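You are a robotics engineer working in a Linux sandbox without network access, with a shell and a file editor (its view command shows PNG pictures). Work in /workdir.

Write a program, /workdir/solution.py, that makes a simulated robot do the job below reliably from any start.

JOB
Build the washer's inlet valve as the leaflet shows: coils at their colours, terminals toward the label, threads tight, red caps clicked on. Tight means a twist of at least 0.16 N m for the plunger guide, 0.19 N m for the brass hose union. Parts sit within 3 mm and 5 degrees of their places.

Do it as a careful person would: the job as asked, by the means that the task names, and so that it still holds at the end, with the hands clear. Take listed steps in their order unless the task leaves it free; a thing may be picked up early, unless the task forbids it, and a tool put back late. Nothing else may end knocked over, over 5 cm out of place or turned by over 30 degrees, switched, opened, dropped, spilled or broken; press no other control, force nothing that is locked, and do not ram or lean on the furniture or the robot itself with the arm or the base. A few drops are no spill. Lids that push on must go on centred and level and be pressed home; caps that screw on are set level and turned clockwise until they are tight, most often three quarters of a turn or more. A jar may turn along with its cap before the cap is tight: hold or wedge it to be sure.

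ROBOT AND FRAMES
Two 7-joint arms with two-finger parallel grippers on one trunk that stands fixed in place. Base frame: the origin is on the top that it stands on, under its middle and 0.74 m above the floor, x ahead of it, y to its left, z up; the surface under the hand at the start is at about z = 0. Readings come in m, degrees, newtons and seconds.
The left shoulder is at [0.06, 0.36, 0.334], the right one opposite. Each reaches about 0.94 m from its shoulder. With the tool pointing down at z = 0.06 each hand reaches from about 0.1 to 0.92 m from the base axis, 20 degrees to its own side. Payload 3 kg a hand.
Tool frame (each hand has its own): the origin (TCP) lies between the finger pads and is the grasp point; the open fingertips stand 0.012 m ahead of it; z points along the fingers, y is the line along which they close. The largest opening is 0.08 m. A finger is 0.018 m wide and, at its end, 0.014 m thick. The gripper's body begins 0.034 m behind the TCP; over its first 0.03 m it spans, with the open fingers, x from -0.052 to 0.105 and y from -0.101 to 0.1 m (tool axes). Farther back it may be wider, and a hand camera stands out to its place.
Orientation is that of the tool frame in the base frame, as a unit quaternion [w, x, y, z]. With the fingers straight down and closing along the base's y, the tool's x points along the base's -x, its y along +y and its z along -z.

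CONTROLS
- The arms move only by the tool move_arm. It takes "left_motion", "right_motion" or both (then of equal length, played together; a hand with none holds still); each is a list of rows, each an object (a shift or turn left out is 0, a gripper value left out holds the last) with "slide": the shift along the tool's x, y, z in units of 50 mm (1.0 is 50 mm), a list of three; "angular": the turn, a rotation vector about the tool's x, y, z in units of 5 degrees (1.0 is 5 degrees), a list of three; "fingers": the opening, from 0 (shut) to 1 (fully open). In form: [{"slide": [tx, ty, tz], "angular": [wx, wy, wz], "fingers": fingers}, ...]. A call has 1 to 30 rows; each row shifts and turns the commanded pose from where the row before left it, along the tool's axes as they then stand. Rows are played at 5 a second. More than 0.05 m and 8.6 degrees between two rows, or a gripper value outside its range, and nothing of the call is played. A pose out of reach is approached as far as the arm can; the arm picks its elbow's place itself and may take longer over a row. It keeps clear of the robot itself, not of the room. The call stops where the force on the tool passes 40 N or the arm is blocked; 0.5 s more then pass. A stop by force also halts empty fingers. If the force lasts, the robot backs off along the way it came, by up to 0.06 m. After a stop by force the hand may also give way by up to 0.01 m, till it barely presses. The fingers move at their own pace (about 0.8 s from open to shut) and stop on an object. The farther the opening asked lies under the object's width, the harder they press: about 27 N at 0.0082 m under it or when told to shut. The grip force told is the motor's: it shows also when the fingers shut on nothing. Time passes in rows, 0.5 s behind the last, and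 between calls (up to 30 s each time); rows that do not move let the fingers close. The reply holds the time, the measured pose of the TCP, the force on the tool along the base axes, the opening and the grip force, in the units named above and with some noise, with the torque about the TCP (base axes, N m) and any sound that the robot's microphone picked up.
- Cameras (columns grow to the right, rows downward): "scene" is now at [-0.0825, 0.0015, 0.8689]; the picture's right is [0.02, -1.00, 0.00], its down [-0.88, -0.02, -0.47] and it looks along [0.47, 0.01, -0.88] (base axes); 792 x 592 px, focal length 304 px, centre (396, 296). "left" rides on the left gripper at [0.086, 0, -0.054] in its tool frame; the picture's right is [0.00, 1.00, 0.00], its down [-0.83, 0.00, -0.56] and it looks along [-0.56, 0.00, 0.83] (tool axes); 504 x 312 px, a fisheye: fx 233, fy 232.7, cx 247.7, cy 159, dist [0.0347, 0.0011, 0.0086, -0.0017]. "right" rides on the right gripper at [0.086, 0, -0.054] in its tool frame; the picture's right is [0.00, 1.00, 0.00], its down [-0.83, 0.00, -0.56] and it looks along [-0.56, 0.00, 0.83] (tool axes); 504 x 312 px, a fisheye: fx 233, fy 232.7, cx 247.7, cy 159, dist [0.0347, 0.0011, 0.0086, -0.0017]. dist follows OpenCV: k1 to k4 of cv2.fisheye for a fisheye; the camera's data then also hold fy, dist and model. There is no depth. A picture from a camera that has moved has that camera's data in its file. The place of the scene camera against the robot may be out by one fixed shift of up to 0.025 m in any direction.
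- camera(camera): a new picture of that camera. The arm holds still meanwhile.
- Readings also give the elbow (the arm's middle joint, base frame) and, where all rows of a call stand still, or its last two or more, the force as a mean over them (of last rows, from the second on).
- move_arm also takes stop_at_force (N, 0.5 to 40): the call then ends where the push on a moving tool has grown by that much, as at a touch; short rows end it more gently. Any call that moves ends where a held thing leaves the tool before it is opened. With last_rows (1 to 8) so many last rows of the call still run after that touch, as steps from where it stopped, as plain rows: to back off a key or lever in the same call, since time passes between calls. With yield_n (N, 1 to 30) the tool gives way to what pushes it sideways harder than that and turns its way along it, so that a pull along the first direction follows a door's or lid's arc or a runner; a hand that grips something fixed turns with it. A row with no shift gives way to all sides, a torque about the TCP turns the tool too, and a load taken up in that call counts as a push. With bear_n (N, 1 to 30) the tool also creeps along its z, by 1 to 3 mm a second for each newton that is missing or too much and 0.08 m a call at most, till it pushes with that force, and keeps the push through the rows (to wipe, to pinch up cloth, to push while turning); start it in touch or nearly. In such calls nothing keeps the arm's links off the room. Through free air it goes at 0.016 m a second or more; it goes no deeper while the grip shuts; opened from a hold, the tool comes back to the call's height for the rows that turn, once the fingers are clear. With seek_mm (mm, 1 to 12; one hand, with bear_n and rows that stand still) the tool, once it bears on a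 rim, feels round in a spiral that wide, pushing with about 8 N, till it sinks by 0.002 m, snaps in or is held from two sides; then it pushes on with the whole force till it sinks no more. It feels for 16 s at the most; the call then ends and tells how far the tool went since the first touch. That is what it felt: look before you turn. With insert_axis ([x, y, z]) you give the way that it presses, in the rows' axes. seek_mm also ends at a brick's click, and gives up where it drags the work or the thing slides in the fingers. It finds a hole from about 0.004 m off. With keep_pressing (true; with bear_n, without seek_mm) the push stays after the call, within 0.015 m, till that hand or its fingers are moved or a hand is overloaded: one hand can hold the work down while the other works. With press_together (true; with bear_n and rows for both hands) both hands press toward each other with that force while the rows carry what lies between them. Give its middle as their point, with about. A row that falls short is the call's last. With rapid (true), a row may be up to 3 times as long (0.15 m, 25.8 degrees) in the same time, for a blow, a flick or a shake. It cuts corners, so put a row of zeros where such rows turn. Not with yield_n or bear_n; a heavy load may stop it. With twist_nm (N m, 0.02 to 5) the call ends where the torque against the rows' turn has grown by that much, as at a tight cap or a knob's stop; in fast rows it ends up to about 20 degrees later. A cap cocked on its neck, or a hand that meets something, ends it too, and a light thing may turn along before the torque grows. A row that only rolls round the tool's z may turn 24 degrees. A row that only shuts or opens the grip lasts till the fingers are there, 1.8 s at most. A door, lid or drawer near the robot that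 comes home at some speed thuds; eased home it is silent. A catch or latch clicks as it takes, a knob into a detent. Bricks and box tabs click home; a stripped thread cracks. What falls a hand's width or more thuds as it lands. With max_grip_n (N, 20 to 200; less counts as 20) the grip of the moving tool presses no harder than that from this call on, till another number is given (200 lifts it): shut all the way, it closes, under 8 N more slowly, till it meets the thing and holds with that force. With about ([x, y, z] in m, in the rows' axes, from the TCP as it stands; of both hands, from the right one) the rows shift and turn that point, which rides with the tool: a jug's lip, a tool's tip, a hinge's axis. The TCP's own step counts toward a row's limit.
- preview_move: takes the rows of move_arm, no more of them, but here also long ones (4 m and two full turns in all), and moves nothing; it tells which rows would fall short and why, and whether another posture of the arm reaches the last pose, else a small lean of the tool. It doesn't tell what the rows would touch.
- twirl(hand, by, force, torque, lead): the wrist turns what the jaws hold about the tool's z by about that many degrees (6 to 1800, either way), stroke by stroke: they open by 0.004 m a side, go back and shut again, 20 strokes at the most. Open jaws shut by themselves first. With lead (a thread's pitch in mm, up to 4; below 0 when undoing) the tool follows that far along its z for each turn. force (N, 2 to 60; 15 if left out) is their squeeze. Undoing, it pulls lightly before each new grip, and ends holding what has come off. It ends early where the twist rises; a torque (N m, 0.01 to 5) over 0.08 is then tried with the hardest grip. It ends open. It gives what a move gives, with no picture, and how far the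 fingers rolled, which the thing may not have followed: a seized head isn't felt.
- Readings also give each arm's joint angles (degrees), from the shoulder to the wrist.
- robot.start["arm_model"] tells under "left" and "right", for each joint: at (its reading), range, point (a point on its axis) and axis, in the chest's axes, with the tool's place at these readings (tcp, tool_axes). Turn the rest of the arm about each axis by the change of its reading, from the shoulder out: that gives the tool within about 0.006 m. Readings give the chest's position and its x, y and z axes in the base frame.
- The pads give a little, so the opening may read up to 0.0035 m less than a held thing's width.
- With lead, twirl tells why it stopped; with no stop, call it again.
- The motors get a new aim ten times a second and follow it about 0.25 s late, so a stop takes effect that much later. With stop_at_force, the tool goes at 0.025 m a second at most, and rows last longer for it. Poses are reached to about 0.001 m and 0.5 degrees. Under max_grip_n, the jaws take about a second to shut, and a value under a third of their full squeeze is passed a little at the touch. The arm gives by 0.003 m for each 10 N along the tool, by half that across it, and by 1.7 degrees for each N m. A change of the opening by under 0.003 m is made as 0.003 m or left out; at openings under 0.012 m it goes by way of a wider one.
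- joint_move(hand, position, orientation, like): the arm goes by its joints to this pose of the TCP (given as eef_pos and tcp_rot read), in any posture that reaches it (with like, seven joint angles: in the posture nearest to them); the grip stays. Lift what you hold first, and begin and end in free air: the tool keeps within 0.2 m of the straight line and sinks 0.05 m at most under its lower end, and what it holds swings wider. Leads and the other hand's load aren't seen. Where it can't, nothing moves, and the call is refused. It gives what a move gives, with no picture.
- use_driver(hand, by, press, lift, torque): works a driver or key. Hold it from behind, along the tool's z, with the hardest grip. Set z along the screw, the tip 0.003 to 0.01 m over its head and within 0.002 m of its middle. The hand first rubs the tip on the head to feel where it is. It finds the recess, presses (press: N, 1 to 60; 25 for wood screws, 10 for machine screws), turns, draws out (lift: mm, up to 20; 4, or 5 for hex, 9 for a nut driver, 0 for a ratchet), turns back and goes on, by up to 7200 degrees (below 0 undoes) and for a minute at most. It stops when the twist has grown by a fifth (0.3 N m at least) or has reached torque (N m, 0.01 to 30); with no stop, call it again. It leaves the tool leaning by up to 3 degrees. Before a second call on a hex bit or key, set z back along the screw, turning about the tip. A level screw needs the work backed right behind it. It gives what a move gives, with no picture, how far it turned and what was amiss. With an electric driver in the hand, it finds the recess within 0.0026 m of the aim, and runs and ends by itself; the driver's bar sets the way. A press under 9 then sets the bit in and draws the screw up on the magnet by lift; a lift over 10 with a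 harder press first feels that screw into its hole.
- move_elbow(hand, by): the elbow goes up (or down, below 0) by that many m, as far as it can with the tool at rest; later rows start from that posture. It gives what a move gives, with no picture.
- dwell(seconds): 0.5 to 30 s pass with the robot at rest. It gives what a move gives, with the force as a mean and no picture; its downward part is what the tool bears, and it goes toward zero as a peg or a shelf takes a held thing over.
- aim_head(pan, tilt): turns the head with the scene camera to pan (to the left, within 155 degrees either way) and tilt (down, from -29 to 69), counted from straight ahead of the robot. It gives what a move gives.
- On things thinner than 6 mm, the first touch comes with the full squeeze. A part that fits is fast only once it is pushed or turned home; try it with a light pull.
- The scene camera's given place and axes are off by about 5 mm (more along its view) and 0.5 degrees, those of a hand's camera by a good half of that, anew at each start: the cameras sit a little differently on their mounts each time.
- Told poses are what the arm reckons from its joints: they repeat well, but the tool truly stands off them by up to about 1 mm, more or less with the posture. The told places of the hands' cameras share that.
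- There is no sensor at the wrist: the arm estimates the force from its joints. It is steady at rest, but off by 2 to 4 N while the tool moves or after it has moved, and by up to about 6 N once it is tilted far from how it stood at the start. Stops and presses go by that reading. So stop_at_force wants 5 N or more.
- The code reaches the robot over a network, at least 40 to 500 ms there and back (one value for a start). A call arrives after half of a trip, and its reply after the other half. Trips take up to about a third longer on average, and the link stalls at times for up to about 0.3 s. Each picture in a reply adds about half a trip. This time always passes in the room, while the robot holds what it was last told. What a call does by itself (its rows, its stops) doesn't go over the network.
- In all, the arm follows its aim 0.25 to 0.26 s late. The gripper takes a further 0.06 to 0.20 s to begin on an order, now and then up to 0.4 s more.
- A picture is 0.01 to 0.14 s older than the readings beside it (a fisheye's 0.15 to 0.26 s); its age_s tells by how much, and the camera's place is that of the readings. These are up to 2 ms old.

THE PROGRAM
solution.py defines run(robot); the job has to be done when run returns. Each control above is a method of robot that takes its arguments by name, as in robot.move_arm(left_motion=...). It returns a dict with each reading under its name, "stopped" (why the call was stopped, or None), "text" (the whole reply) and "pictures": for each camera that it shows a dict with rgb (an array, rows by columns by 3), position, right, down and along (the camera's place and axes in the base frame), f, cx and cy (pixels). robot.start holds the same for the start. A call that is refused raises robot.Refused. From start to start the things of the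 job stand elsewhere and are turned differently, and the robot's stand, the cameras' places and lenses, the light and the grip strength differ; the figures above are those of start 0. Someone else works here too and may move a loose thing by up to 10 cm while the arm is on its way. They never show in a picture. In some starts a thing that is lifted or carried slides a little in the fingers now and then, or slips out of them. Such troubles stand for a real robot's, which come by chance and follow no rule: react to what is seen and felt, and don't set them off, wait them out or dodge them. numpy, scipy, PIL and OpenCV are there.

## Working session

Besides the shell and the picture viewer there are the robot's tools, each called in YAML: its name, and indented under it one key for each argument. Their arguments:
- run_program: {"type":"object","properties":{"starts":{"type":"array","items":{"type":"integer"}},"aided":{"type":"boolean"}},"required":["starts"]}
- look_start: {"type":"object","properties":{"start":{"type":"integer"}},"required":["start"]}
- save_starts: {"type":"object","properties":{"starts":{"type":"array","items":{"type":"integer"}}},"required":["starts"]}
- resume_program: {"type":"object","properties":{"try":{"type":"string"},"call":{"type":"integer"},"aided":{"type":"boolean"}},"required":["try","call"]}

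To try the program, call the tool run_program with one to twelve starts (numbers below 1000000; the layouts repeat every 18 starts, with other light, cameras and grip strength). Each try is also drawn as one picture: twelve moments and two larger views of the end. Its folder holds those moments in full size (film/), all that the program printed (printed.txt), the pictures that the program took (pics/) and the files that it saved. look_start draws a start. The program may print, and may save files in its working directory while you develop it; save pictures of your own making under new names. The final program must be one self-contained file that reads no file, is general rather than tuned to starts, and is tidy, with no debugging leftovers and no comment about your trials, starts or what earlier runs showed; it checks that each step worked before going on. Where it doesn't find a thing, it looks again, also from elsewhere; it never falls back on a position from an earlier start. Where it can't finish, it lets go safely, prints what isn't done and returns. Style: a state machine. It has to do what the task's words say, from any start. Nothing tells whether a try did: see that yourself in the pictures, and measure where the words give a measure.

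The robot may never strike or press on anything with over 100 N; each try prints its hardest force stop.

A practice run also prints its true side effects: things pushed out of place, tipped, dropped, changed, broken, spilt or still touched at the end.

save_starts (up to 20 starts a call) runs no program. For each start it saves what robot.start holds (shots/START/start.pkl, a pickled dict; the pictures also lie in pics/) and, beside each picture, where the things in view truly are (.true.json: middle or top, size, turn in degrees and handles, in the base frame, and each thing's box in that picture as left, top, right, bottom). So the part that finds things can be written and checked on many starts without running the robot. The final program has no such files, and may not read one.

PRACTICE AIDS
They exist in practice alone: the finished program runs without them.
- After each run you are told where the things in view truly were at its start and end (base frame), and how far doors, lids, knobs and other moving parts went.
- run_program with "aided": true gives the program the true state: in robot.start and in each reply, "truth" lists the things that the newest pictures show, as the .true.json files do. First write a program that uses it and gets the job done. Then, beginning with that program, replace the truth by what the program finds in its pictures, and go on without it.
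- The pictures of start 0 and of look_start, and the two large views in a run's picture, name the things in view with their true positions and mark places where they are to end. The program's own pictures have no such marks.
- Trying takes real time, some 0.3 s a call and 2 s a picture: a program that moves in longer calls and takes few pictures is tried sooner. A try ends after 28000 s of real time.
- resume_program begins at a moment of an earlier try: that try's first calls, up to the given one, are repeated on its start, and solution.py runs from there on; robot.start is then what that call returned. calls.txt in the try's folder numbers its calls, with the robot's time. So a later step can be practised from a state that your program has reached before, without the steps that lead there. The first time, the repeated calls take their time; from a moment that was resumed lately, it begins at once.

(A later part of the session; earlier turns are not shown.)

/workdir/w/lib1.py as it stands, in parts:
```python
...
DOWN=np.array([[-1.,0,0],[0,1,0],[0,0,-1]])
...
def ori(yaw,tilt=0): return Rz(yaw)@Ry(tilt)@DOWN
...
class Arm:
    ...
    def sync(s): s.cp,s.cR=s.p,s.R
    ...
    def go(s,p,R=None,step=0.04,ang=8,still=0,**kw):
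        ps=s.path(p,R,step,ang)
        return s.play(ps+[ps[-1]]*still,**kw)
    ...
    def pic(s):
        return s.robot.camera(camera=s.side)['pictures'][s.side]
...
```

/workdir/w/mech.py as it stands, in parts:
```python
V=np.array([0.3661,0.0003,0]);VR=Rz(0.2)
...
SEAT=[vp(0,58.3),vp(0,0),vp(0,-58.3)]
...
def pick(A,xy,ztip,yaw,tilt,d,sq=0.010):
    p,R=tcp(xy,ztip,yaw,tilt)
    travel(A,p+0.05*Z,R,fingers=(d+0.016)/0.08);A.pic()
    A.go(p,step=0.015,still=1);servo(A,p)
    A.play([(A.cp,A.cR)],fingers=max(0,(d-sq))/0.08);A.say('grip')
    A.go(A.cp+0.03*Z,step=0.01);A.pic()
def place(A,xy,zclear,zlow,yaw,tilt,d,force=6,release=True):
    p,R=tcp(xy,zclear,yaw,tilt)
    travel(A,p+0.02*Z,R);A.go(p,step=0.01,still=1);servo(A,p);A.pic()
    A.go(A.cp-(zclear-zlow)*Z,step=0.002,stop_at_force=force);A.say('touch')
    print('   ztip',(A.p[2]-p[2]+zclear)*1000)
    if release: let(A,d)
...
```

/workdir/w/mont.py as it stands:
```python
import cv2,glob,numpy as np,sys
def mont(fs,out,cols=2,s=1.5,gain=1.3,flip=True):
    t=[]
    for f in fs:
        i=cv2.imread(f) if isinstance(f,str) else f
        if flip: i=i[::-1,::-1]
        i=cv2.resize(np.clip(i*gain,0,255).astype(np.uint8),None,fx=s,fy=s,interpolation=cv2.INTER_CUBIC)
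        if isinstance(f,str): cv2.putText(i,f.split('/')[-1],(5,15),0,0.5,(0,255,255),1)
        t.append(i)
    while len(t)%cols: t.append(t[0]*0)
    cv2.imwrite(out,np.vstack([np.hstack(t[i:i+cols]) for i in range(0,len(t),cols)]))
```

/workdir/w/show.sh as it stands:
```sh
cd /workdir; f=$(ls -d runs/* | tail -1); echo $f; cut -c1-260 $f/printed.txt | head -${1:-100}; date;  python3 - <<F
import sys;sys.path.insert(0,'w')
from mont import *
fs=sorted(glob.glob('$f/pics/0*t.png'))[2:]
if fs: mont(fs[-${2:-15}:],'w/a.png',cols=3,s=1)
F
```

run_program:
  starts: [9]
  aided: true

```text
start 9: the program ran to its end; ended at 280 s after 148 calls; force stops 1, the hardest at 40 N; side effects: none; picture: runs/011_start9/film.png
truly, at the start (base frame, m): rubber diaphragm middle [0.155, 0.25, 0.011], turned 94.0 degrees; blue coil middle [0.276, -0.274, 0.017], turned -75.0 degrees; rubber diaphragm middle [0.201, 0.253, 0.011], turned 94.0 degrees; yellow coil middle [0.351, -0.262, 0.017], turned -89.0 degrees; rubber diaphragm middle [0.247, 0.256, 0.011], turned 94.0 degrees; green coil middle [0.201, -0.283, 0.017], turned -79.0 degrees; clamp bar middle [0.461, 0.037, 0.017], turned -87.0 degrees; flow limiter middle [0.299, 0.26, 0.017], turned 94.0 degrees; mesh strainer middle [0.349, 0.197, 0.015], turned 94.0 degrees; plunger guide middle [0.189, -0.218, 0.033], turned 97.0 degrees; plunger guide middle [0.254, -0.21, 0.033], turned 97.0 degrees; plunger guide middle [0.32, -0.202, 0.033], turned 97.0 degrees; push cap middle [0.387, -0.193, 0.012], turned 97.0 degrees; push cap middle [0.403, -0.252, 0.012], turned 97.0 degrees; brass hose union middle [0.351, 0.263, 0.032], turned 94.0 degrees; inlet valve leaflet middle [0.619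, 0.085, 0.133], turned -88.0 degrees
truly, at the end (base frame, m): blue coil middle [0.276, -0.274, 0.017], turned -75.0 degrees; rubber diaphragm middle [0.161, 0.209, 0.011], turned 95.0 degrees; steel plunger middle [0.367, 0.0, 0.063], turned 9.0 degrees; yellow coil middle [0.351, -0.262, 0.017], turned -89.0 degrees; rubber diaphragm middle [0.366, -0.058, 0.053], turned 1.0 degrees; steel plunger middle [0.366, -0.058, 0.068], turned 9.0 degrees; green coil middle [0.201, -0.283, 0.017], turned -79.0 degrees; clamp bar middle [0.461, 0.037, 0.017], turned -87.0 degrees; flow limiter middle [0.299, 0.26, 0.017], turned 94.0 degrees; mesh strainer middle [0.349, 0.197, 0.015], turned 94.0 degrees; plunger guide middle [0.189, -0.218, 0.033], turned 97.0 degrees; plunger guide middle [0.254, -0.21, 0.033], turned 97.0 degrees; plunger guide middle [0.365, 0.058, 0.073], turned -177.0 degrees; push cap middle [0.387, -0.193, 0.012], turned 97.0 degrees; push cap middle [0.403, -0.252, 0.012], turned 97.0 degrees; brass hose union middle [0.351, 0.263, 0.032], turned 94.0 degrees
T [0.11, -0.17, 0.24] w 0.0157 0.1  {'stops so far': '1, the hardest at 40 N'}
RESUME HERE
   servo 2 [ 0.2 -0.1 -1.9]
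grip t 219.3 p [ 320.2 -202.1   50.2] e [-0.8  1.6 -1.8] [0.3 0.1 0.1] F [-2.3 -1.2  0. ] T [0.08, -0.13, 0.07] w 0.0154 42.5  {'stops so far': '1, the hardest at 40 N'}
   servo 2 [-0.2  0.2 -2.2]
touch t 235.4 p [366.   58.4  95.1] e [0. 0. 0.] [0. 0. 0.] F [-1.6 -2.1  0.2] T [0.13, 0.05, 0.13] w 0.0154 43.0 stopped in row 23 (left hand): the force on the tool changed by as muc {'stops so far': '1, the hardest at 40 N'}
   ztip 83.1
  T rubber diaphragm [0.366, 0.058, 0.053] [0.046, 0.06] 12.0 0 {}
  T steel plunger [0.366, 0.058, 0.068] [0.051, 0.085] 9.0 0 {}
  T blue coil [0.276, -0.274, 0.017] [0.004, 0.03] -75.0 0 {}
  T rubber diaphragm [0.161, 0.209, 0.011] [0.004, 0.018] 95.0 0 {}
  T steel plunger [0.367, 0.0, 0.063] [0.046, 0.08] 9.0 0 {}
  T yellow coil [0.351, -0.262, 0.017] [0.004, 0.03] -89.0 0 {}
  T rubber diaphragm [0.366, -0.058, 0.053] [0.046, 0.06] 1.0 0 {}
  T steel plunger [0.366, -0.058, 0.068] [0.051, 0.085] 9.0 0 {}
  T green coil [0.201, -0.283, 0.017] [0.004, 0.03] -79.0 0 {}
  T clamp bar [0.461, 0.037, 0.017] [0.014, 0.019] -87.0 0 {}
  T flow limiter [0.299, 0.26, 0.017] [0.004, 0.029] 94.0 0 {}
  T mesh strainer [0.349, 0.197, 0.015] [0.004, 0.025] 94.0 0 {}
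  T plunger guide [0.189, -0.218, 0.033] [0.004, 0.061] 97.0 0 {}
  T plunger guide [0.254, -0.21, 0.033] [0.004, 0.061] 97.0 0 {}
  T plunger guide [0.366, 0.058, 0.078] [0.049, 0.106] -178.0 0 {}
  T push cap [0.387, -0.193, 0.012] [0.004, 0.019] 97.0 0 {}
time: 276.1
left_eef_pos: [0.3649, 0.0581, 0.0922]
left_tcp_rot: [-0.003, 0.923, -0.386, 0.0]
left_wrist_force: [-1.1, -0.2, -0.9]
left_mean force: [-1.1, -0.14, -0.89]
left_torque: [0.0, -0.11, -0.04]
left_gripper_width: 0.0255
left_grasp_force: 0.1
left_joint angles: [-4.7, 14.1, 44.6, 149.5, -27.1, 22.7, -161.1]
left_elbow: [0.1981, 0.3131, 0.6258]
right_eef_pos: [0.3255, -0.6205, 0.3281]
right_tcp_rot: [0.001, 0.343, 0.939, 0.001]
right_wrist_force: [-0.4, -1.9, 0.1]
right_mean force: [-0.16, -1.75, 0.2]
right_torque: [0.06, -0.04, 0.03]
right_gripper_width: 0.0157
right_grasp_force: 0.1
right_joint angles: [-23.5, -33.1, -19.6, 149.6, -11.7, 62.2, 5.5]
right_elbow: [-0.0491, -0.3429, 0.6409]
chest position: [-0.0001, -0.0003, 0.334]
chest axes: [[1.0, 0.0, 0.0], [0.0, 1.0, 0.0], [0.0, 0.0, 1.0]]
head pan, tilt: [-10.4, 62.6]
stops so far: 1, the hardest at 40 N
fingers rolled: 720.0
strokes: 5
```

```bash
cd /workdir; bash w/show.sh 60 15 | cut -c1-200; grep -n "" runs/011_start9/calls.txt | tail -22
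```

```text
runs/011_start9
   servo 1 [ 0.   0.  -0.7]
grip t 18.5 p [247.4 256.7  20.2] e [ 0.8 -0.1 -0.3] [0.  0.1 0.2] F [0.1 0.4 2.6] T [-0.07, -0.03, 0.02] w 0.0129 1.9  {}
   servo 4 [-0.2  0.2 -1.4]
touch t 35.4 p [366.4 -57.6  64.7] e [0. 0. 0.] [0. 0. 0.] F [-1.6 -1.9  2.5] T [0.14, -0.06, 0.16] w 0.0129 1.8 stopped in row 4 (right hand): the force on the tool changed by as muc {}
   ztip 52.69999999999999
open t 36.9 p [366.3 -57.7  64.5] e [-0.1 -0.1 -0.2] [-0.   0.1  0. ] F [-0.2 -1.6  0.6] T [0.18, -0.04, 0.16] w 0.0217 0.0  {}
   servo 4 [ 0.5  0.2 -0.8]
grip t 53.6 p [201.8 253.6  19.6] e [-1.7 -0.2 -0.9] [-0.1  0.1  0.1] F [-0.7 -1.4 -0.6] T [0.04, -0.04, 0.13] w 0.0129 0.0  {}
   servo 4 [ 0.1 -0.5 -1.5]
touch t 70.5 p [366.4  -0.1  62.8] e [0. 0. 0.] [0. 0. 0.] F [-0.5 -0.2  1.9] T [-0.09, -0.02, 0.06] w 0.0129 0.2 stopped in row 5 (right hand): the force on the tool passed its limit  {'stops so far'
   ztip 50.79999999999999
open t 71.7 p [366.4  -0.1  62.7] e [ 0.   0.  -0.1] [0. 0. 0.] F [-0.4  0.4  0.7] T [-0.07, -0.03, 0.06] w 0.0217 0.1  {'stops so far': '1, the hardest at 40 N'}
   servo 4 [-0.5 -0.5 -0.4]
grip t 88.6 p [155.4 248.9  21.8] e [-0.6  0.1 -0.6] [-0.2 -0.1 -0. ] F [-1.7 -0.9  0.8] T [0.04, -0.2, 0.04] w 0.0109 3.9  {'stops so far': '1, the hardest at 40 N'}
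   servo 0 [-0.1 -0.3  0.2]
touch t 99.0 p [364.5  57.9  64.7] e [0. 0. 0.] [0. 0. 0.] F [-0.3 -0.8  2.2] T [-0.09, -0.06, 0.22] w 0.0109 3.4 stopped in row 6 (right hand): the force on the tool changed by as muc {'stops so far'
   ztip 50.77951867860849
open t 100.2 p [364.6  57.8  64.6] e [ 0.1 -0.1 -0.1] [ 0.   0.  -0.1] F [ 0.  -0.9  1.7] T [-0.09, -0.07, 0.22] w 0.022 0.0  {'stops so far': '1, the hardest at 40 N'}
   servo 4 [ 0.4 -0.5 -0.7]
grip t 116.9 p [279.6 191.9  37.2] e [ 1.7  0.1 -0.8] [ 0.  -0.3 -0.4] F [-0.9  0.   0.6] T [-0.06, -0.19, 0.03] w 0.0091 43.1  {'stops so far': '1, the hardest at 40 N'}
   servo 0 [-0.1 -0.  -0.2]
touch t 128.5 p [365.9 -57.4  83.1] e [0. 0. 0.] [0. 0. 0.] F [-2.1 -1.9  3.6] T [0.13, -0.2, -0.09] w 0.0091 43.2 stopped in row 10 (right hand): the force on the tool changed by as mu {'stops so far
   ztip 71.1
open t 129.7 p [366.6 -57.8  82.6] e [ 0.7 -0.4 -0.5] [ 0.1  0.  -0. ] F [-0.4 -1.9  1. ] T [0.2, -0.17, -0.09] w 0.0161 0.2  {'stops so far': '1, the hardest at 40 N'}
   servo 4 [-0.5 -0.4 -0.6]
grip t 146.4 p [229.1 189.   37.3] e [ 0.4 -0.4 -0.7] [ 0.3 -0.1 -0.1] F [-1.5 -0.6  0.4] T [0.01, -0.22, -0.07] w 0.0091 43.4  {'stops so far': '1, the hardest at 40 N'}
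   servo 1 [ 0.2  0.1 -0.8]
touch t 159.5 p [366.7   0.8  79.1] e [0. 0. 0.] [0. 0. 0.] F [0.1 0.1 1.5] T [0.01, 0.02, 0.05] w 0.0091 42.6 stopped in row 11 (right hand): the force on the tool changed by as mu {'stops so far': '
   ztip 67.10000000000001
open t 161.3 p [366.7   0.8  79.1] e [0. 0. 0.] [0. 0. 0.] F [0.2 0.1 0.7] T [0.02, 0.02, 0.06] w 0.0161 0.1  {'stops so far': '1, the hardest at 40 N'}
   servo 4 [0.  0.2 0.1]
grip t 177.8 p [179.2 185.5  38.2] e [-0.6 -0.1  0.2] [ 0.3 -0.1 -0.1] F [-1.3 -0.3  0.4] T [-0.06, -0.13, 0.05] w 0.0088 42.6  {'stops so far': '1, the hardest at 40 N'}
   servo 2 [-0.3  0.  -0.1]
touch t 191.6 p [366.   58.6  84.3] e [0. 0. 0.] [0. 0. 0.] F [ 0.  -1.1  2.8] T [0.11, -0.16, 0.23] w 0.0088 43.0 stopped in row 9 (right hand): the force on the tool changed by as muc {'stops so far
   ztip 72.3
open t 192.9 p [366.   58.6  84.2] e [ 0.   0.  -0.1] [0. 0. 0.] F [ 0.  -1.   1.9] T [0.11, -0.17, 0.24] w 0.0157 0.1  {'stops so far': '1, the hardest at 40 N'}
RESUME HERE
   servo 2 [ 0.2 -0.1 -1.9]
grip t 219.3 p [ 320.2 -202.1   50.2] e [-0.8  1.6 -1.8] [0.3 0.1 0.1] F [-2.3 -1.2  0. ] T [0.08, -0.13, 0.07] w 0.0154 42.5  {'stops so far': '1, the hardest at 40 N'}
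   servo 2 [-0.2  0.2 -2.2]
touch t 235.4 p [366.   58.4  95.1] e [0. 0. 0.] [0. 0. 0.] F [-1.6 -2.1  0.2] T [0.13, 0.05, 0.13] w 0.0154 43.0 stopped in row 23 (left hand): the force on the tool changed by as muc {'stops so far'
   ztip 83.1
  T rubber diaphragm [0.366, 0.058, 0.053] [0.046, 0.06] 12.0 0 {}
  T steel plunger [0.366, 0.058, 0.068] [0.051, 0.085] 9.0 0 {}
  T blue coil [0.276, -0.274, 0.017] [0.004, 0.03] -75.0 0 {}
  T rubber diaphragm [0.161, 0.209, 0.011] [0.004, 0.018] 95.0 0 {}
  T steel plunger [0.367, 0.0, 0.063] [0.046, 0.08] 9.0 0 {}
  T yellow coil [0.351, -0.262, 0.017] [0.004, 0.03] -89.0 0 {}
  T rubber diaphragm [0.366, -0.058, 0.053] [0.046, 0.06] 1.0 0 {}
  T steel plunger [0.366, -0.058, 0.068] [0.051, 0.085] 9.0 0 {}
  T green coil [0.201, -0.283, 0.017] [0.004, 0.03] -79.0 0 {}
  T clamp bar [0.461, 0.037, 0.017] [0.014, 0.019] -87.0 0 {}
  T flow limiter [0.299, 0.26, 0.017] [0.004, 0.029] 94.0 0 {}
  T mesh strainer [0.349, 0.197, 0.015] [0.004, 0.025] 94.0 0 {}
  T plunger guide [0.189, -0.218, 0.033] [0.004, 0.061] 97.0 0 {}
  T plunger guide [0.254, -0.21, 0.033] [0.004, 0.061] 97.0 0 {}
  T plunger guide [0.366, 0.058, 0.078] [0.049, 0.106] -178.0 0 {}
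  T push cap [0.387, -0.193, 0.012] [0.004, 0.019] 97.0 0 {}
time: 276.1
left_eef_pos: [0.3649, 0.0581, 0.0922]
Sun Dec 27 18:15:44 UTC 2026
127:127 204.9 s move_arm
128:128 208.7 s move_arm
129:129 212.8 s move_arm
130:130 213.2 s camera
131:131 215.2 s move_arm
132:132 216.5 s move_arm
133:133 217.8 s move_arm
134:134 219.3 s move_arm
135:135 220.8 s move_arm
136:136 221.1 s camera
137:137 225.2 s move_arm
138:138 226.7 s move_arm
139:139 228.0 s move_arm
140:140 229.3 s move_arm
141:141 229.7 s camera
142:142 235.4 s move_arm
143:143 235.8 s camera
144:144 276.1 s twirl
145:145 276.5 s camera
146:146 278.0 s move_arm
147:147 278.4 s camera
148:148 279.7 s move_arm
```

View /workdir/w/a.png

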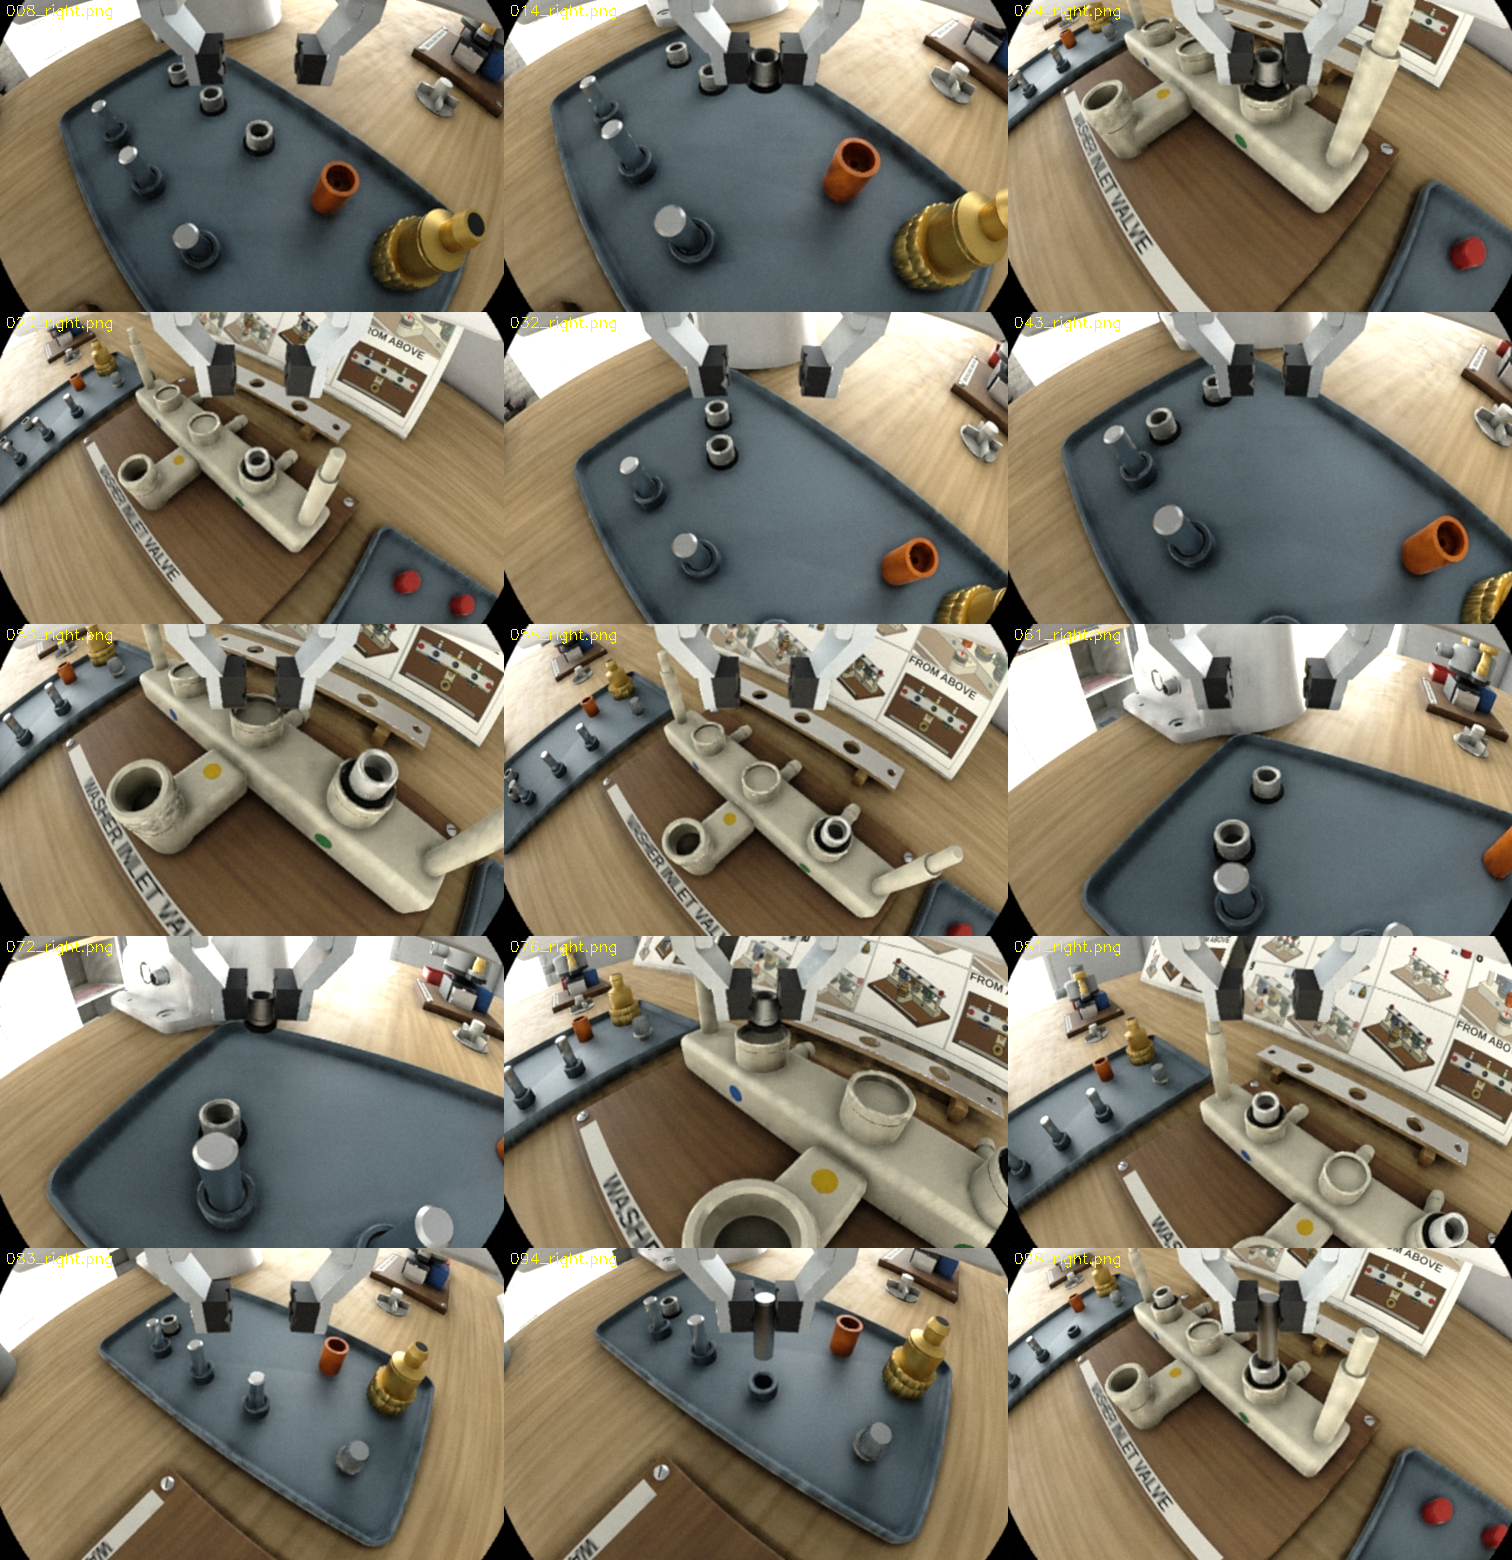

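```bash
cd /workdir; cat w/lib1.py w/mech.py > solution.py; cat >> solution.py <<'F'
def brief(r):
    print({k:v for k,v in r.items() if k in('time','left_eef_pos','left_torque','left_wrist_force','left_gripper_width','stopped') or not k.startswith(('left','right','chest','head','text','pictures','truth'))})
def tr(A,name):
    for t in A.r.get('truth',[]):
        if name in t['name']: print('  T',t['name'],t['centre'],t['foot_top_z'],t['yaw'],t['tilt'],{k:v for k,v in t.items() if k not in('name','centre','foot_top_z','yaw','tilt','size','box')})
def run(robot):
    L=Arm(robot,'left');Rr=Arm(robot,'right')
    for i in range(6):
        r=robot.twirl(hand='left',by=180,force=15,torque=0.25,lead=2.5);brief(r);L.r=r;L.sync()
        L.r=robot.camera(camera='left');L.r=robot.dwell(seconds=0.5);tr(L,'guide')
        if r['stopped']: print(r['text']);break
    L.pic();L.go(L.cp+0.06*Z);L.pic();L.go(L.cp)
F
```

```text
(no output)
```

resume_program:
  try: "011_start9"
  call: 144
  aided: true

```text
start 9: the program ran to its end; ended at 400 s after 22 calls; force stops 1, the hardest at 40 N; side effects: none; picture: runs/012_start9/film.png
truly, at the start (base frame, m): rubber diaphragm middle [0.155, 0.25, 0.011], turned 94.0 degrees; blue coil middle [0.276, -0.274, 0.017], turned -75.0 degrees; rubber diaphragm middle [0.201, 0.253, 0.011], turned 94.0 degrees; yellow coil middle [0.351, -0.262, 0.017], turned -89.0 degrees; rubber diaphragm middle [0.247, 0.256, 0.011], turned 94.0 degrees; green coil middle [0.201, -0.283, 0.017], turned -79.0 degrees; clamp bar middle [0.461, 0.037, 0.017], turned -87.0 degrees; flow limiter middle [0.299, 0.26, 0.017], turned 94.0 degrees; mesh strainer middle [0.349, 0.197, 0.015], turned 94.0 degrees; plunger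 guide middle [0.189, -0.218, 0.033], turned 97.0 degrees; plunger guide middle [0.254, -0.21, 0.033], turned 97.0 degrees; plunger guide middle [0.32, -0.202, 0.033], turned 97.0 degrees; push cap middle [0.387, -0.193, 0.012], turned 97.0 degrees; push cap middle [0.403, -0.252, 0.012], turned 97.0 degrees; brass hose union middle [0.351, 0.263, 0.032], turned 94.0 degrees; inlet valve leaflet middle [0.619, 0.085, 0.133], turned -88.0 degrees
truly, at the end (base frame, m): blue coil middle [0.276, -0.274, 0.017], turned -75.0 degrees; rubber diaphragm middle [0.161, 0.209, 0.011], turned 95.0 degrees; steel plunger middle [0.367, 0.0, 0.063], turned 9.0 degrees; yellow coil middle [0.351, -0.262, 0.017], turned -89.0 degrees; rubber diaphragm middle [0.366, -0.058, 0.053], turned 1.0 degrees; steel plunger middle [0.366, -0.058, 0.068], turned 9.0 degrees; green coil middle [0.201, -0.283, 0.017], turned -79.0 degrees; clamp bar middle [0.461, 0.037, 0.017], turned -87.0 degrees; flow limiter middle [0.299, 0.26, 0.017], turned 94.0 degrees; mesh strainer middle [0.349, 0.197, 0.015], turned 94.0 degrees; plunger guide middle [0.189, -0.218, 0.033], turned 97.0 degrees; plunger guide middle [0.254, -0.21, 0.033], turned 97.0 degrees; plunger guide middle [0.365, 0.058, 0.071], turned -84.0 degrees; push cap middle [0.387, -0.193, 0.012], turned 97.0 degrees; push cap middle [0.403, -0.252, 0.012], turned 97.0 degrees; brass hose union middle [0.351, 0.263, 0.032], turned 94.0 degrees
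'strokes': 2}
  T plunger guide [0.189, -0.218, 0.033] [0.004, 0.061] 97.0 0 {}
  T plunger guide [0.254, -0.21, 0.033] [0.004, 0.061] 97.0 0 {}
  T plunger guide [0.365, 0.058, 0.072] [0.044, 0.101] 3.0 0 {}
{'stopped': None, 'time': 311.7, 'left_eef_pos': [0.3648, 0.0583, 0.0908], 'left_wrist_force': [-1.4, -0.4, -0.3], 'left_torque': [0.01, -0.13, -0.01], 'left_gripper_width': 0.0255, 'stops so far': '1, the hardest at 40 N', 'fingers rolled': 180.0, 'strokes': 2}
  T plunger guide [0.189, -0.218, 0.033] [0.004, 0.061] 97.0 0 {}
  T plunger guide [0.254, -0.21, 0.033] [0.004, 0.061] 97.0 0 {}
  T plunger guide [0.365, 0.058, 0.072] [0.043, 0.1] -176.0 0 {}
{'stopped': None, 'time': 330.2, 'left_eef_pos': [0.3648, 0.0582, 0.0904], 'left_wrist_force': [-0.9, 0.2, -0.5], 'left_torque': [0.03, -0.04, -0.14], 'left_gripper_width': 0.0255, 'stops so far': '1, the hardest at 40 N', 'fingers rolled': 180.0, 'strokes': 2}
  T plunger guide [0.189, -0.218, 0.033] [0.004, 0.061] 97.0 0 {}
  T plunger guide [0.254, -0.21, 0.033] [0.004, 0.061] 97.0 0 {}
  T plunger guide [0.365, 0.058, 0.071] [0.042, 0.099] 5.0 0 {}
{'stopped': None, 'time': 350.8, 'left_eef_pos': [0.3645, 0.0587, 0.09], 'left_wrist_force': [-1.6, -0.1, -0.7], 'left_torque': [0.06, -0.15, -0.03], 'left_gripper_width': 0.0252, 'stops so far': '1, the hardest at 40 N', 'fingers rolled': 180.0, 'strokes': 2}
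  T plunger guide [0.189, -0.218, 0.033] [0.004, 0.061] 97.0 0 {}
  T plunger guide [0.254, -0.21, 0.033] [0.004, 0.061] 97.0 0 {}
  T plunger guide [0.365, 0.058, 0.071] [0.042, 0.099] -82.0 0 {}
{'stopped': None, 'time': 372.2, 'left_eef_pos': [0.367, 0.0573, 0.0898], 'left_wrist_force': [-1.1, -0.4, -0.6], 'left_torque': [0.14, -0.16, 0.04], 'left_gripper_width': 0.0255, 'stops so far': '1, the hardest at 40 N', 'fingers rolled': 180.0, 'strokes': 2}
  T plunger guide [0.189, -0.218, 0.033] [0.004, 0.061] 97.0 0 {}
  T plunger guide [0.254, -0.21, 0.033] [0.004, 0.061] 97.0 0 {}
  T plunger guide [0.365, 0.058, 0.071] [0.042, 0.099] -84.0 0 {}
{'stopped': None, 'time': 393.9, 'left_eef_pos': [0.3639, 0.059, 0.0911], 'left_wrist_force': [-1.0, -0.6, -0.3], 'left_torque': [0.05, -0.14, -0.15], 'left_gripper_width': 0.0255, 'stops so far': '1, the hardest at 40 N', 'fingers rolled': 180.0, 'strokes': 2}
  T plunger guide [0.189, -0.218, 0.033] [0.004, 0.061] 97.0 0 {}
  T plunger guide [0.254, -0.21, 0.033] [0.004, 0.061] 97.0 0 {}
  T plunger guide [0.365, 0.058, 0.071] [0.042, 0.099] -84.0 0 {}
```

```bash
cd /workdir; cat >> w/mech.py <<'F'
def brief(r):
    print({k:v for k,v in r.items() if k in('time','left_eef_pos','left_torque','left_wrist_force','left_gripper_width','stopped') or not k.startswith(('left','right','chest','head','text','pictures','truth','stops so'))})
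def tr(A,name,near=0.15):
    for t in A.r.get('truth',[]):
        if name in t['name'] and np.linalg.norm(np.array(t['centre'][:2])-V[:2])<near: print('  T',t['name'],t['centre'],t['foot_top_z'],t['yaw'],t['tilt'],{k:v for k,v in t.items() if k not in('name','centre','foot_top_z','yaw','tilt','size','box')})
F
cat w/lib1.py w/mech.py > solution.py; cat >> solution.py <<'F'
def run(robot):
    L=Arm(robot,'left');Rr=Arm(robot,'right')
    r=robot.twirl(hand='left',by=900,force=60,torque=0.25,lead=2.0);brief(r);L.r=r;L.sync();tr(L,'guide')
    print(r['text'][-400:])
    for tq in (0.25,0.3,0.4,0.6):
        r=robot.twirl(hand='left',by=90,force=60,torque=tq,lead=2.0);brief(r);L.r=r;L.sync();tr(L,'guide')
    L.pic();L.go(L.cp+0.06*Z);L.pic();L.go(L.cp)
F
```

```text
(no output)
```

resume_program:
  try: "011_start9"
  call: 144
  aided: true

```text
start 9: the program ran to its end; ended at 391 s after 9 calls; force stops 0; side effects: none; picture: runs/013_start9/film.png
truly, at the start (base frame, m): rubber diaphragm middle [0.155, 0.25, 0.011], turned 94.0 degrees; blue coil middle [0.276, -0.274, 0.017], turned -75.0 degrees; rubber diaphragm middle [0.201, 0.253, 0.011], turned 94.0 degrees; yellow coil middle [0.351, -0.262, 0.017], turned -89.0 degrees; rubber diaphragm middle [0.247, 0.256, 0.011], turned 94.0 degrees; green coil middle [0.201, -0.283, 0.017], turned -79.0 degrees; clamp bar middle [0.461, 0.037, 0.017], turned -87.0 degrees; flow limiter middle [0.299, 0.26, 0.017], turned 94.0 degrees; mesh strainer middle [0.349, 0.197, 0.015], turned 94.0 degrees; plunger guide middle [0.189, -0.218, 0.033], turned 97.0 degrees; plunger guide middle [0.254, -0.21, 0.033], turned 97.0 degrees; plunger guide middle [0.32, -0.202, 0.033], turned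 97.0 degrees; push cap middle [0.387, -0.193, 0.012], turned 97.0 degrees; push cap middle [0.403, -0.252, 0.012], turned 97.0 degrees; brass hose union middle [0.351, 0.263, 0.032], turned 94.0 degrees; inlet valve leaflet middle [0.619, 0.085, 0.133], turned -88.0 degrees
truly, at the end (base frame, m): blue coil middle [0.276, -0.274, 0.017], turned -75.0 degrees; rubber diaphragm middle [0.161, 0.209, 0.011], turned 95.0 degrees; steel plunger middle [0.367, 0.0, 0.063], turned 9.0 degrees; yellow coil middle [0.351, -0.262, 0.017], turned -89.0 degrees; rubber diaphragm middle [0.366, -0.058, 0.053], turned 1.0 degrees; steel plunger middle [0.366, -0.058, 0.068], turned 9.0 degrees; green coil middle [0.201, -0.283, 0.017], turned -79.0 degrees; clamp bar middle [0.461, 0.037, 0.017], turned -87.0 degrees; flow limiter middle [0.299, 0.26, 0.017], turned 94.0 degrees; mesh strainer middle [0.349, 0.197, 0.015], turned 94.0 degrees; plunger guide middle [0.189, -0.218, 0.033], turned 97.0 degrees; plunger guide middle [0.254, -0.21, 0.033], turned 97.0 degrees; plunger guide middle [0.365, 0.058, 0.071], turned -98.0 degrees; push cap middle [0.387, -0.193, 0.012], turned 97.0 degrees; push cap middle [0.403, -0.252, 0.012], turned 97.0 degrees; brass hose union middle [0.351, 0.263, 0.032], turned 94.0 degrees
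{'stopped': 'the twist at the wrist rose to the torque asked for', 'time': 334.7, 'left_eef_pos': [0.365, 0.0583, 0.0892], 'left_wrist_force': [-2.3, 0.0, -0.5], 'left_torque': [0.09, -0.14, -0.05], 'left_gripper_width': 0.0252, 'fingers rolled': 619.0, 'strokes': 6}
  T plunger guide [0.365, 0.058, 0.071] [0.042, 0.099] -90.0 0 {}
0157
right_grasp_force: 0.0
right_joint angles: [-23.5, -33.1, -19.6, 149.6, -11.7, 62.2, 5.5]
right_elbow: [-0.0491, -0.343, 0.6411]
chest position: [-0.0001, -0.0003, 0.334]
chest axes: [[1.0, 0.0, 0.0], [0.0, 1.0, 0.0], [0.0, 0.0, 1.0]]
head pan, tilt: [-10.4, 62.6]
stops so far: 1, the hardest at 40 N
fingers rolled: 619.0
strokes: 6
stopped: the twist at the wrist rose to the torque asked for
{'stopped': 'the twist at the wrist rose to the torque asked for', 'time': 347.8, 'left_eef_pos': [0.3651, 0.0584, 0.089], 'left_wrist_force': [-1.3, -0.4, -0.2], 'left_torque': [0.16, -0.11, -0.01], 'left_gripper_width': 0.0252, 'fingers rolled': 2.0, 'strokes': 2}
  T plunger guide [0.365, 0.058, 0.071] [0.042, 0.099] -98.0 0 {}
{'stopped': 'the twist at the wrist rose to the torque asked for', 'time': 361.0, 'left_eef_pos': [0.3651, 0.059, 0.0887], 'left_wrist_force': [-1.9, 0.3, 0.1], 'left_torque': [0.07, -0.14, -0.05], 'left_gripper_width': 0.0252, 'fingers rolled': 2.0, 'strokes': 2}
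  T plunger guide [0.365, 0.058, 0.071] [0.042, 0.099] -98.0 0 {}
{'stopped': None, 'time': 370.6, 'left_eef_pos': [0.3642, 0.0574, 0.0892], 'left_wrist_force': [-0.8, -0.8, -1.0], 'left_torque': [0.04, -0.1, -0.05], 'left_gripper_width': 0.0252, 'fingers rolled': 90.0, 'strokes': 2}
  T plunger guide [0.365, 0.058, 0.071] [0.042, 0.099] -98.0 0 {}
{'stopped': None, 'time': 387.1, 'left_eef_pos': [0.3649, 0.0581, 0.0889], 'left_wrist_force': [-1.5, -0.4, 0.1], 'left_torque': [-0.01, -0.3, -0.05], 'left_gripper_width': 0.0252, 'fingers rolled': 90.0, 'strokes': 2}
  T plunger guide [0.365, 0.058, 0.071] [0.042, 0.099] -98.0 0 {}
```

```bash
cd /workdir; f=$(ls -d runs/* | tail -1); cat $f/printed.txt
```

```text
{'stopped': 'the twist at the wrist rose to the torque asked for', 'time': 334.7, 'left_eef_pos': [0.365, 0.0583, 0.0892], 'left_wrist_force': [-2.3, 0.0, -0.5], 'left_torque': [0.09, -0.14, -0.05], 'left_gripper_width': 0.0252, 'fingers rolled': 619.0, 'strokes': 6}
  T plunger guide [0.365, 0.058, 0.071] [0.042, 0.099] -90.0 0 {}
0157
right_grasp_force: 0.0
right_joint angles: [-23.5, -33.1, -19.6, 149.6, -11.7, 62.2, 5.5]
right_elbow: [-0.0491, -0.343, 0.6411]
chest position: [-0.0001, -0.0003, 0.334]
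chest axes: [[1.0, 0.0, 0.0], [0.0, 1.0, 0.0], [0.0, 0.0, 1.0]]
head pan, tilt: [-10.4, 62.6]
stops so far: 1, the hardest at 40 N
fingers rolled: 619.0
strokes: 6
stopped: the twist at the wrist rose to the torque asked for
{'stopped': 'the twist at the wrist rose to the torque asked for', 'time': 347.8, 'left_eef_pos': [0.3651, 0.0584, 0.089], 'left_wrist_force': [-1.3, -0.4, -0.2], 'left_torque': [0.16, -0.11, -0.01], 'left_gripper_width': 0.0252, 'fingers rolled': 2.0, 'strokes': 2}
  T plunger guide [0.365, 0.058, 0.071] [0.042, 0.099] -98.0 0 {}
{'stopped': 'the twist at the wrist rose to the torque asked for', 'time': 361.0, 'left_eef_pos': [0.3651, 0.059, 0.0887], 'left_wrist_force': [-1.9, 0.3, 0.1], 'left_torque': [0.07, -0.14, -0.05], 'left_gripper_width': 0.0252, 'fingers rolled': 2.0, 'strokes': 2}
  T plunger guide [0.365, 0.058, 0.071] [0.042, 0.099] -98.0 0 {}
{'stopped': None, 'time': 370.6, 'left_eef_pos': [0.3642, 0.0574, 0.0892], 'left_wrist_force': [-0.8, -0.8, -1.0], 'left_torque': [0.04, -0.1, -0.05], 'left_gripper_width': 0.0252, 'fingers rolled': 90.0, 'strokes': 2}
  T plunger guide [0.365, 0.058, 0.071] [0.042, 0.099] -98.0 0 {}
{'stopped': None, 'time': 387.1, 'left_eef_pos': [0.3649, 0.0581, 0.0889], 'left_wrist_force': [-1.5, -0.4, 0.1], 'left_torque': [-0.01, -0.3, -0.05], 'left_gripper_width': 0.0252, 'fingers rolled': 90.0, 'strokes': 2}
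  T plunger guide [0.365, 0.058, 0.071] [0.042, 0.099] -98.0 0 {}
```

```bash
cd /workdir; tail -12 runs/013_start9/calls.txt; cat w/lib1.py w/mech.py > solution.py; cat >> solution.py <<'F'
def screw(A,tq,lead=2.0):
    for i in range(3):
        r=A.robot.twirl(hand=A.side,by=1800,force=60,torque=tq,lead=lead);brief(r);A.r=r;A.sync()
        if r['stopped']: break
    r=A.robot.twirl(hand=A.side,by=45,force=60,torque=tq,lead=lead);brief(r);A.r=r;A.sync()
def yaw_of(A): 
    R=A.R@DOWN.T;return np.degrees(np.arctan2(R[1,0],R[0,0]))
def run(robot):
    L=Arm(robot,'left');Rr=Arm(robot,'right')
    print(yaw_of(L))
    L.go(L.cp+0.05*Z,ori(-90))
    for k,xy in ((1,(.254,-.210)),(2,(.189,-.218))):
        pick(L,xy,0.040,-130,0,0.015)
        place(L,SEAT[k],0.122,0.07,-45,0,0.015,force=8,release=False)
        screw(L,0.25);tr(L,'guide');print('yaw',yaw_of(L),L.r['left_joint angles'])
        L.go(L.cp+0.06*Z);L.pic();L.go(L.cp+0.03*Z,ori(-90))
    for k,xy,yaw in ((1,(.351,-.262),-89),(0,(.276,-.274),-75),(2,(.201,-.283),-79)):
        d=yaw+90;xy=np.array(xy)+0.0065*np.array([np.cos(np.radians(d)),np.sin(np.radians(d))])
        L.go(L.cp,ori(-135))
        pick(L,xy,0.018,-180+d,0,0.036)
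        place(L,SEAT[k],0.118,0.07,-179.8,0,0.036,force=8);L.go(L.cp);tr(L,'coil')
F
```

```text
142 235.4 s move_arm
143 235.8 s camera
144 276.1 s twirl
145 334.7 s twirl
146 347.8 s twirl
147 361.0 s twirl
148 370.6 s twirl
149 387.1 s twirl
150 387.5 s camera
151 389.1 s move_arm
152 389.5 s camera
153 390.8 s move_arm
```

resume_program:
  try: "013_start9"
  call: 153
  aided: true

```text
start 9: the program ran to its end; ended at 813 s after 116 calls; force stops 0; side effects: none; picture: runs/014_start9/film.png
truly, at the start (base frame, m): rubber diaphragm middle [0.155, 0.25, 0.011], turned 94.0 degrees; blue coil middle [0.276, -0.274, 0.017], turned -75.0 degrees; rubber diaphragm middle [0.201, 0.253, 0.011], turned 94.0 degrees; yellow coil middle [0.351, -0.262, 0.017], turned -89.0 degrees; rubber diaphragm middle [0.247, 0.256, 0.011], turned 94.0 degrees; green coil middle [0.201, -0.283, 0.017], turned -79.0 degrees; clamp bar middle [0.461, 0.037, 0.017], turned -87.0 degrees; flow limiter middle [0.299, 0.26, 0.017], turned 94.0 degrees; mesh strainer middle [0.349, 0.197, 0.015], turned 94.0 degrees; plunger guide middle [0.189, -0.218, 0.033], turned 97.0 degrees; plunger guide middle [0.254, -0.21, 0.033], turned 97.0 degrees; plunger guide middle [0.32, -0.202, 0.033], turned 97.0 degrees; push cap middle [0.387, -0.193, 0.012], turned 97.0 degrees; push cap middle [0.403, -0.252, 0.012], turned 97.0 degrees; brass hose union middle [0.351, 0.263, 0.032], turned 94.0 degrees; inlet valve leaflet middle [0.619, 0.085, 0.133], turned -88.0 degrees
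truly, at the end (base frame, m): blue coil middle [0.358, 0.058, 0.076], turned -90.0 degrees; rubber diaphragm middle [0.161, 0.209, 0.011], turned 95.0 degrees; yellow coil middle [0.358, 0.0, 0.076], turned -88.0 degrees; green coil middle [0.359, -0.058, 0.076], turned -90.0 degrees; clamp bar middle [0.461, 0.037, 0.017], turned -87.0 degrees; flow limiter middle [0.299, 0.26, 0.017], turned 94.0 degrees; mesh strainer middle [0.349, 0.197, 0.015], turned 94.0 degrees; plunger guide middle [0.365, -0.058, 0.071], turned -67.0 degrees; plunger guide middle [0.365, 0.0, 0.071], turned -47.0 degrees; plunger guide middle [0.365, 0.058, 0.071], turned -98.0 degrees; push cap middle [0.387, -0.193, 0.012], turned 97.0 degrees; push cap middle [0.403, -0.252, 0.012], turned 97.0 degrees; brass hose union middle [0.351, 0.263, 0.032], turned 94.0 degrees; bar rest middle [0.461, 0.037, 0.007], turned -87.0 degrees; grey coil tray middle [0.287, -0.241, 0.006], turned -83.0 degrees; inlet valve leaflet middle [0.619, 0.085, 0.133], turned -88.0 degrees
0.042, 0.099] -67.0 0 {}
  T plunger guide [0.365, 0.0, 0.071] [0.042, 0.099] -47.0 0 {}
  T plunger guide [0.365, 0.058, 0.071] [0.042, 0.099] -98.0 0 {}
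yaw -153.1778821404765 [9.5, 24.2, 41.9, 132.6, -30.4, 32.6, -78.1]
   servo 2 [-0.2  0.1 -0.4]
grip t 723.7 p [ 357.6 -261.9   29.9] e [ 1.1 -0.  -0.1] [0.1 0.1 0.3] F [-2.1 -0.9 -0.8] T [0.11, -0.12, -0.02] w 0.0353 41.3  {'stops so far': '1, the hardest at 40 N'}
   servo 1 [-0.2  0.2 -0.2]
touch t 734.3 p [365.4  -0.  121.8] e [0. 0. 0.] [0. 0. 0.] F [-0.5 -0.9  0. ] T [0.1, -0.01, -0.05] w 0.0353 41.2 stopped in row 6 (left hand): the force on the tool changed by as much {'stops so far': '1, the hardest at 40 N'}
   ztip 109.8
open t 736.1 p [366.2  -0.3 122. ] e [ 0.8 -0.3  0.2] [0. 0. 0.] F [-1.2 -0.1  0.5] T [0.07, 0.03, 0.04] w 0.0423 0.0  {'stops so far': '1, the hardest at 40 N'}
  T yellow coil [0.358, 0.0, 0.076] [0.063, 0.089] -88.0 0 {}
   servo 4 [-0.6 -0.5 -0.6]
grip t 755.5 p [ 281.7 -272.9   29.4] e [ 0.2  0.1 -0.6] [0.1 0.2 0.3] F [-1.8 -0.9 -0.9] T [0.12, -0.24, 0.07] w 0.0353 39.1  {'stops so far': '1, the hardest at 40 N'}
   servo 4 [0.2 0.  0.6]
touch t 772.1 p [365.   58.1 120.9] e [0. 0. 0.] [0. 0. 0.] F [-2. -1. -2.] T [0.09, -0.14, 0.08] w 0.0353 39.1 stopped in row 7 (left hand): the force on the tool changed by as much {'stops so far': '1, the hardest at 40 N'}
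   ztip 108.89999999999998
open t 773.4 p [366.4  59.  120.9] e [1.4 0.9 0. ] [-0.   0.1  0. ] F [-2.1 -0.8 -0.8] T [0.02, -0.21, 0.0] w 0.0423 0.0  {'stops so far': '1, the hardest at 40 N'}
  T blue coil [0.358, 0.058, 0.076] [0.063, 0.089] -90.0 0 {}
  T yellow coil [0.358, 0.0, 0.076] [0.063, 0.089] -88.0 0 {}
   servo 4 [0.4 0.4 1.6]
grip t 793.8 p [ 207.8 -281.4   31.5] e [2.  0.2 1.5] [-0.2  0.1  0.1] F [-1.9 -0.1 -1. ] T [0.0, -0.25, 0.0] w 0.0353 38.4  {'stops so far': '1, the hardest at 40 N'}
   servo 1 [-0.2 -0.2  0.2]
touch t 807.8 p [366.5 -58.2  90.1] e [0. 0. 0.] [0. 0. 0.] F [-1.5  0.2  0.4] T [0.14, -0.01, -0.11] w 0.0353 38.0 stopped in row 23 (left hand): the force on the tool changed by as muc {'stops so far': '1, the hardest at 40 N'}
   ztip 78.1
open t 809.1 p [366.7 -57.3  90.8] e [0.2 0.9 0.7] [-0.2 -0.   0. ] F [-1.8  2.9  0.8] T [-0.03, 0.03, -0.05] w 0.042 0.2  {'stops so far': '1, the hardest at 40 N'}
  T blue coil [0.358, 0.058, 0.076] [0.063, 0.089] -90.0 0 {}
  T yellow coil [0.358, 0.0, 0.076] [0.063, 0.089] -88.0 0 {}
  T green coil [0.359, -0.058, 0.076] [0.063, 0.089] -90.0 0 {}
```

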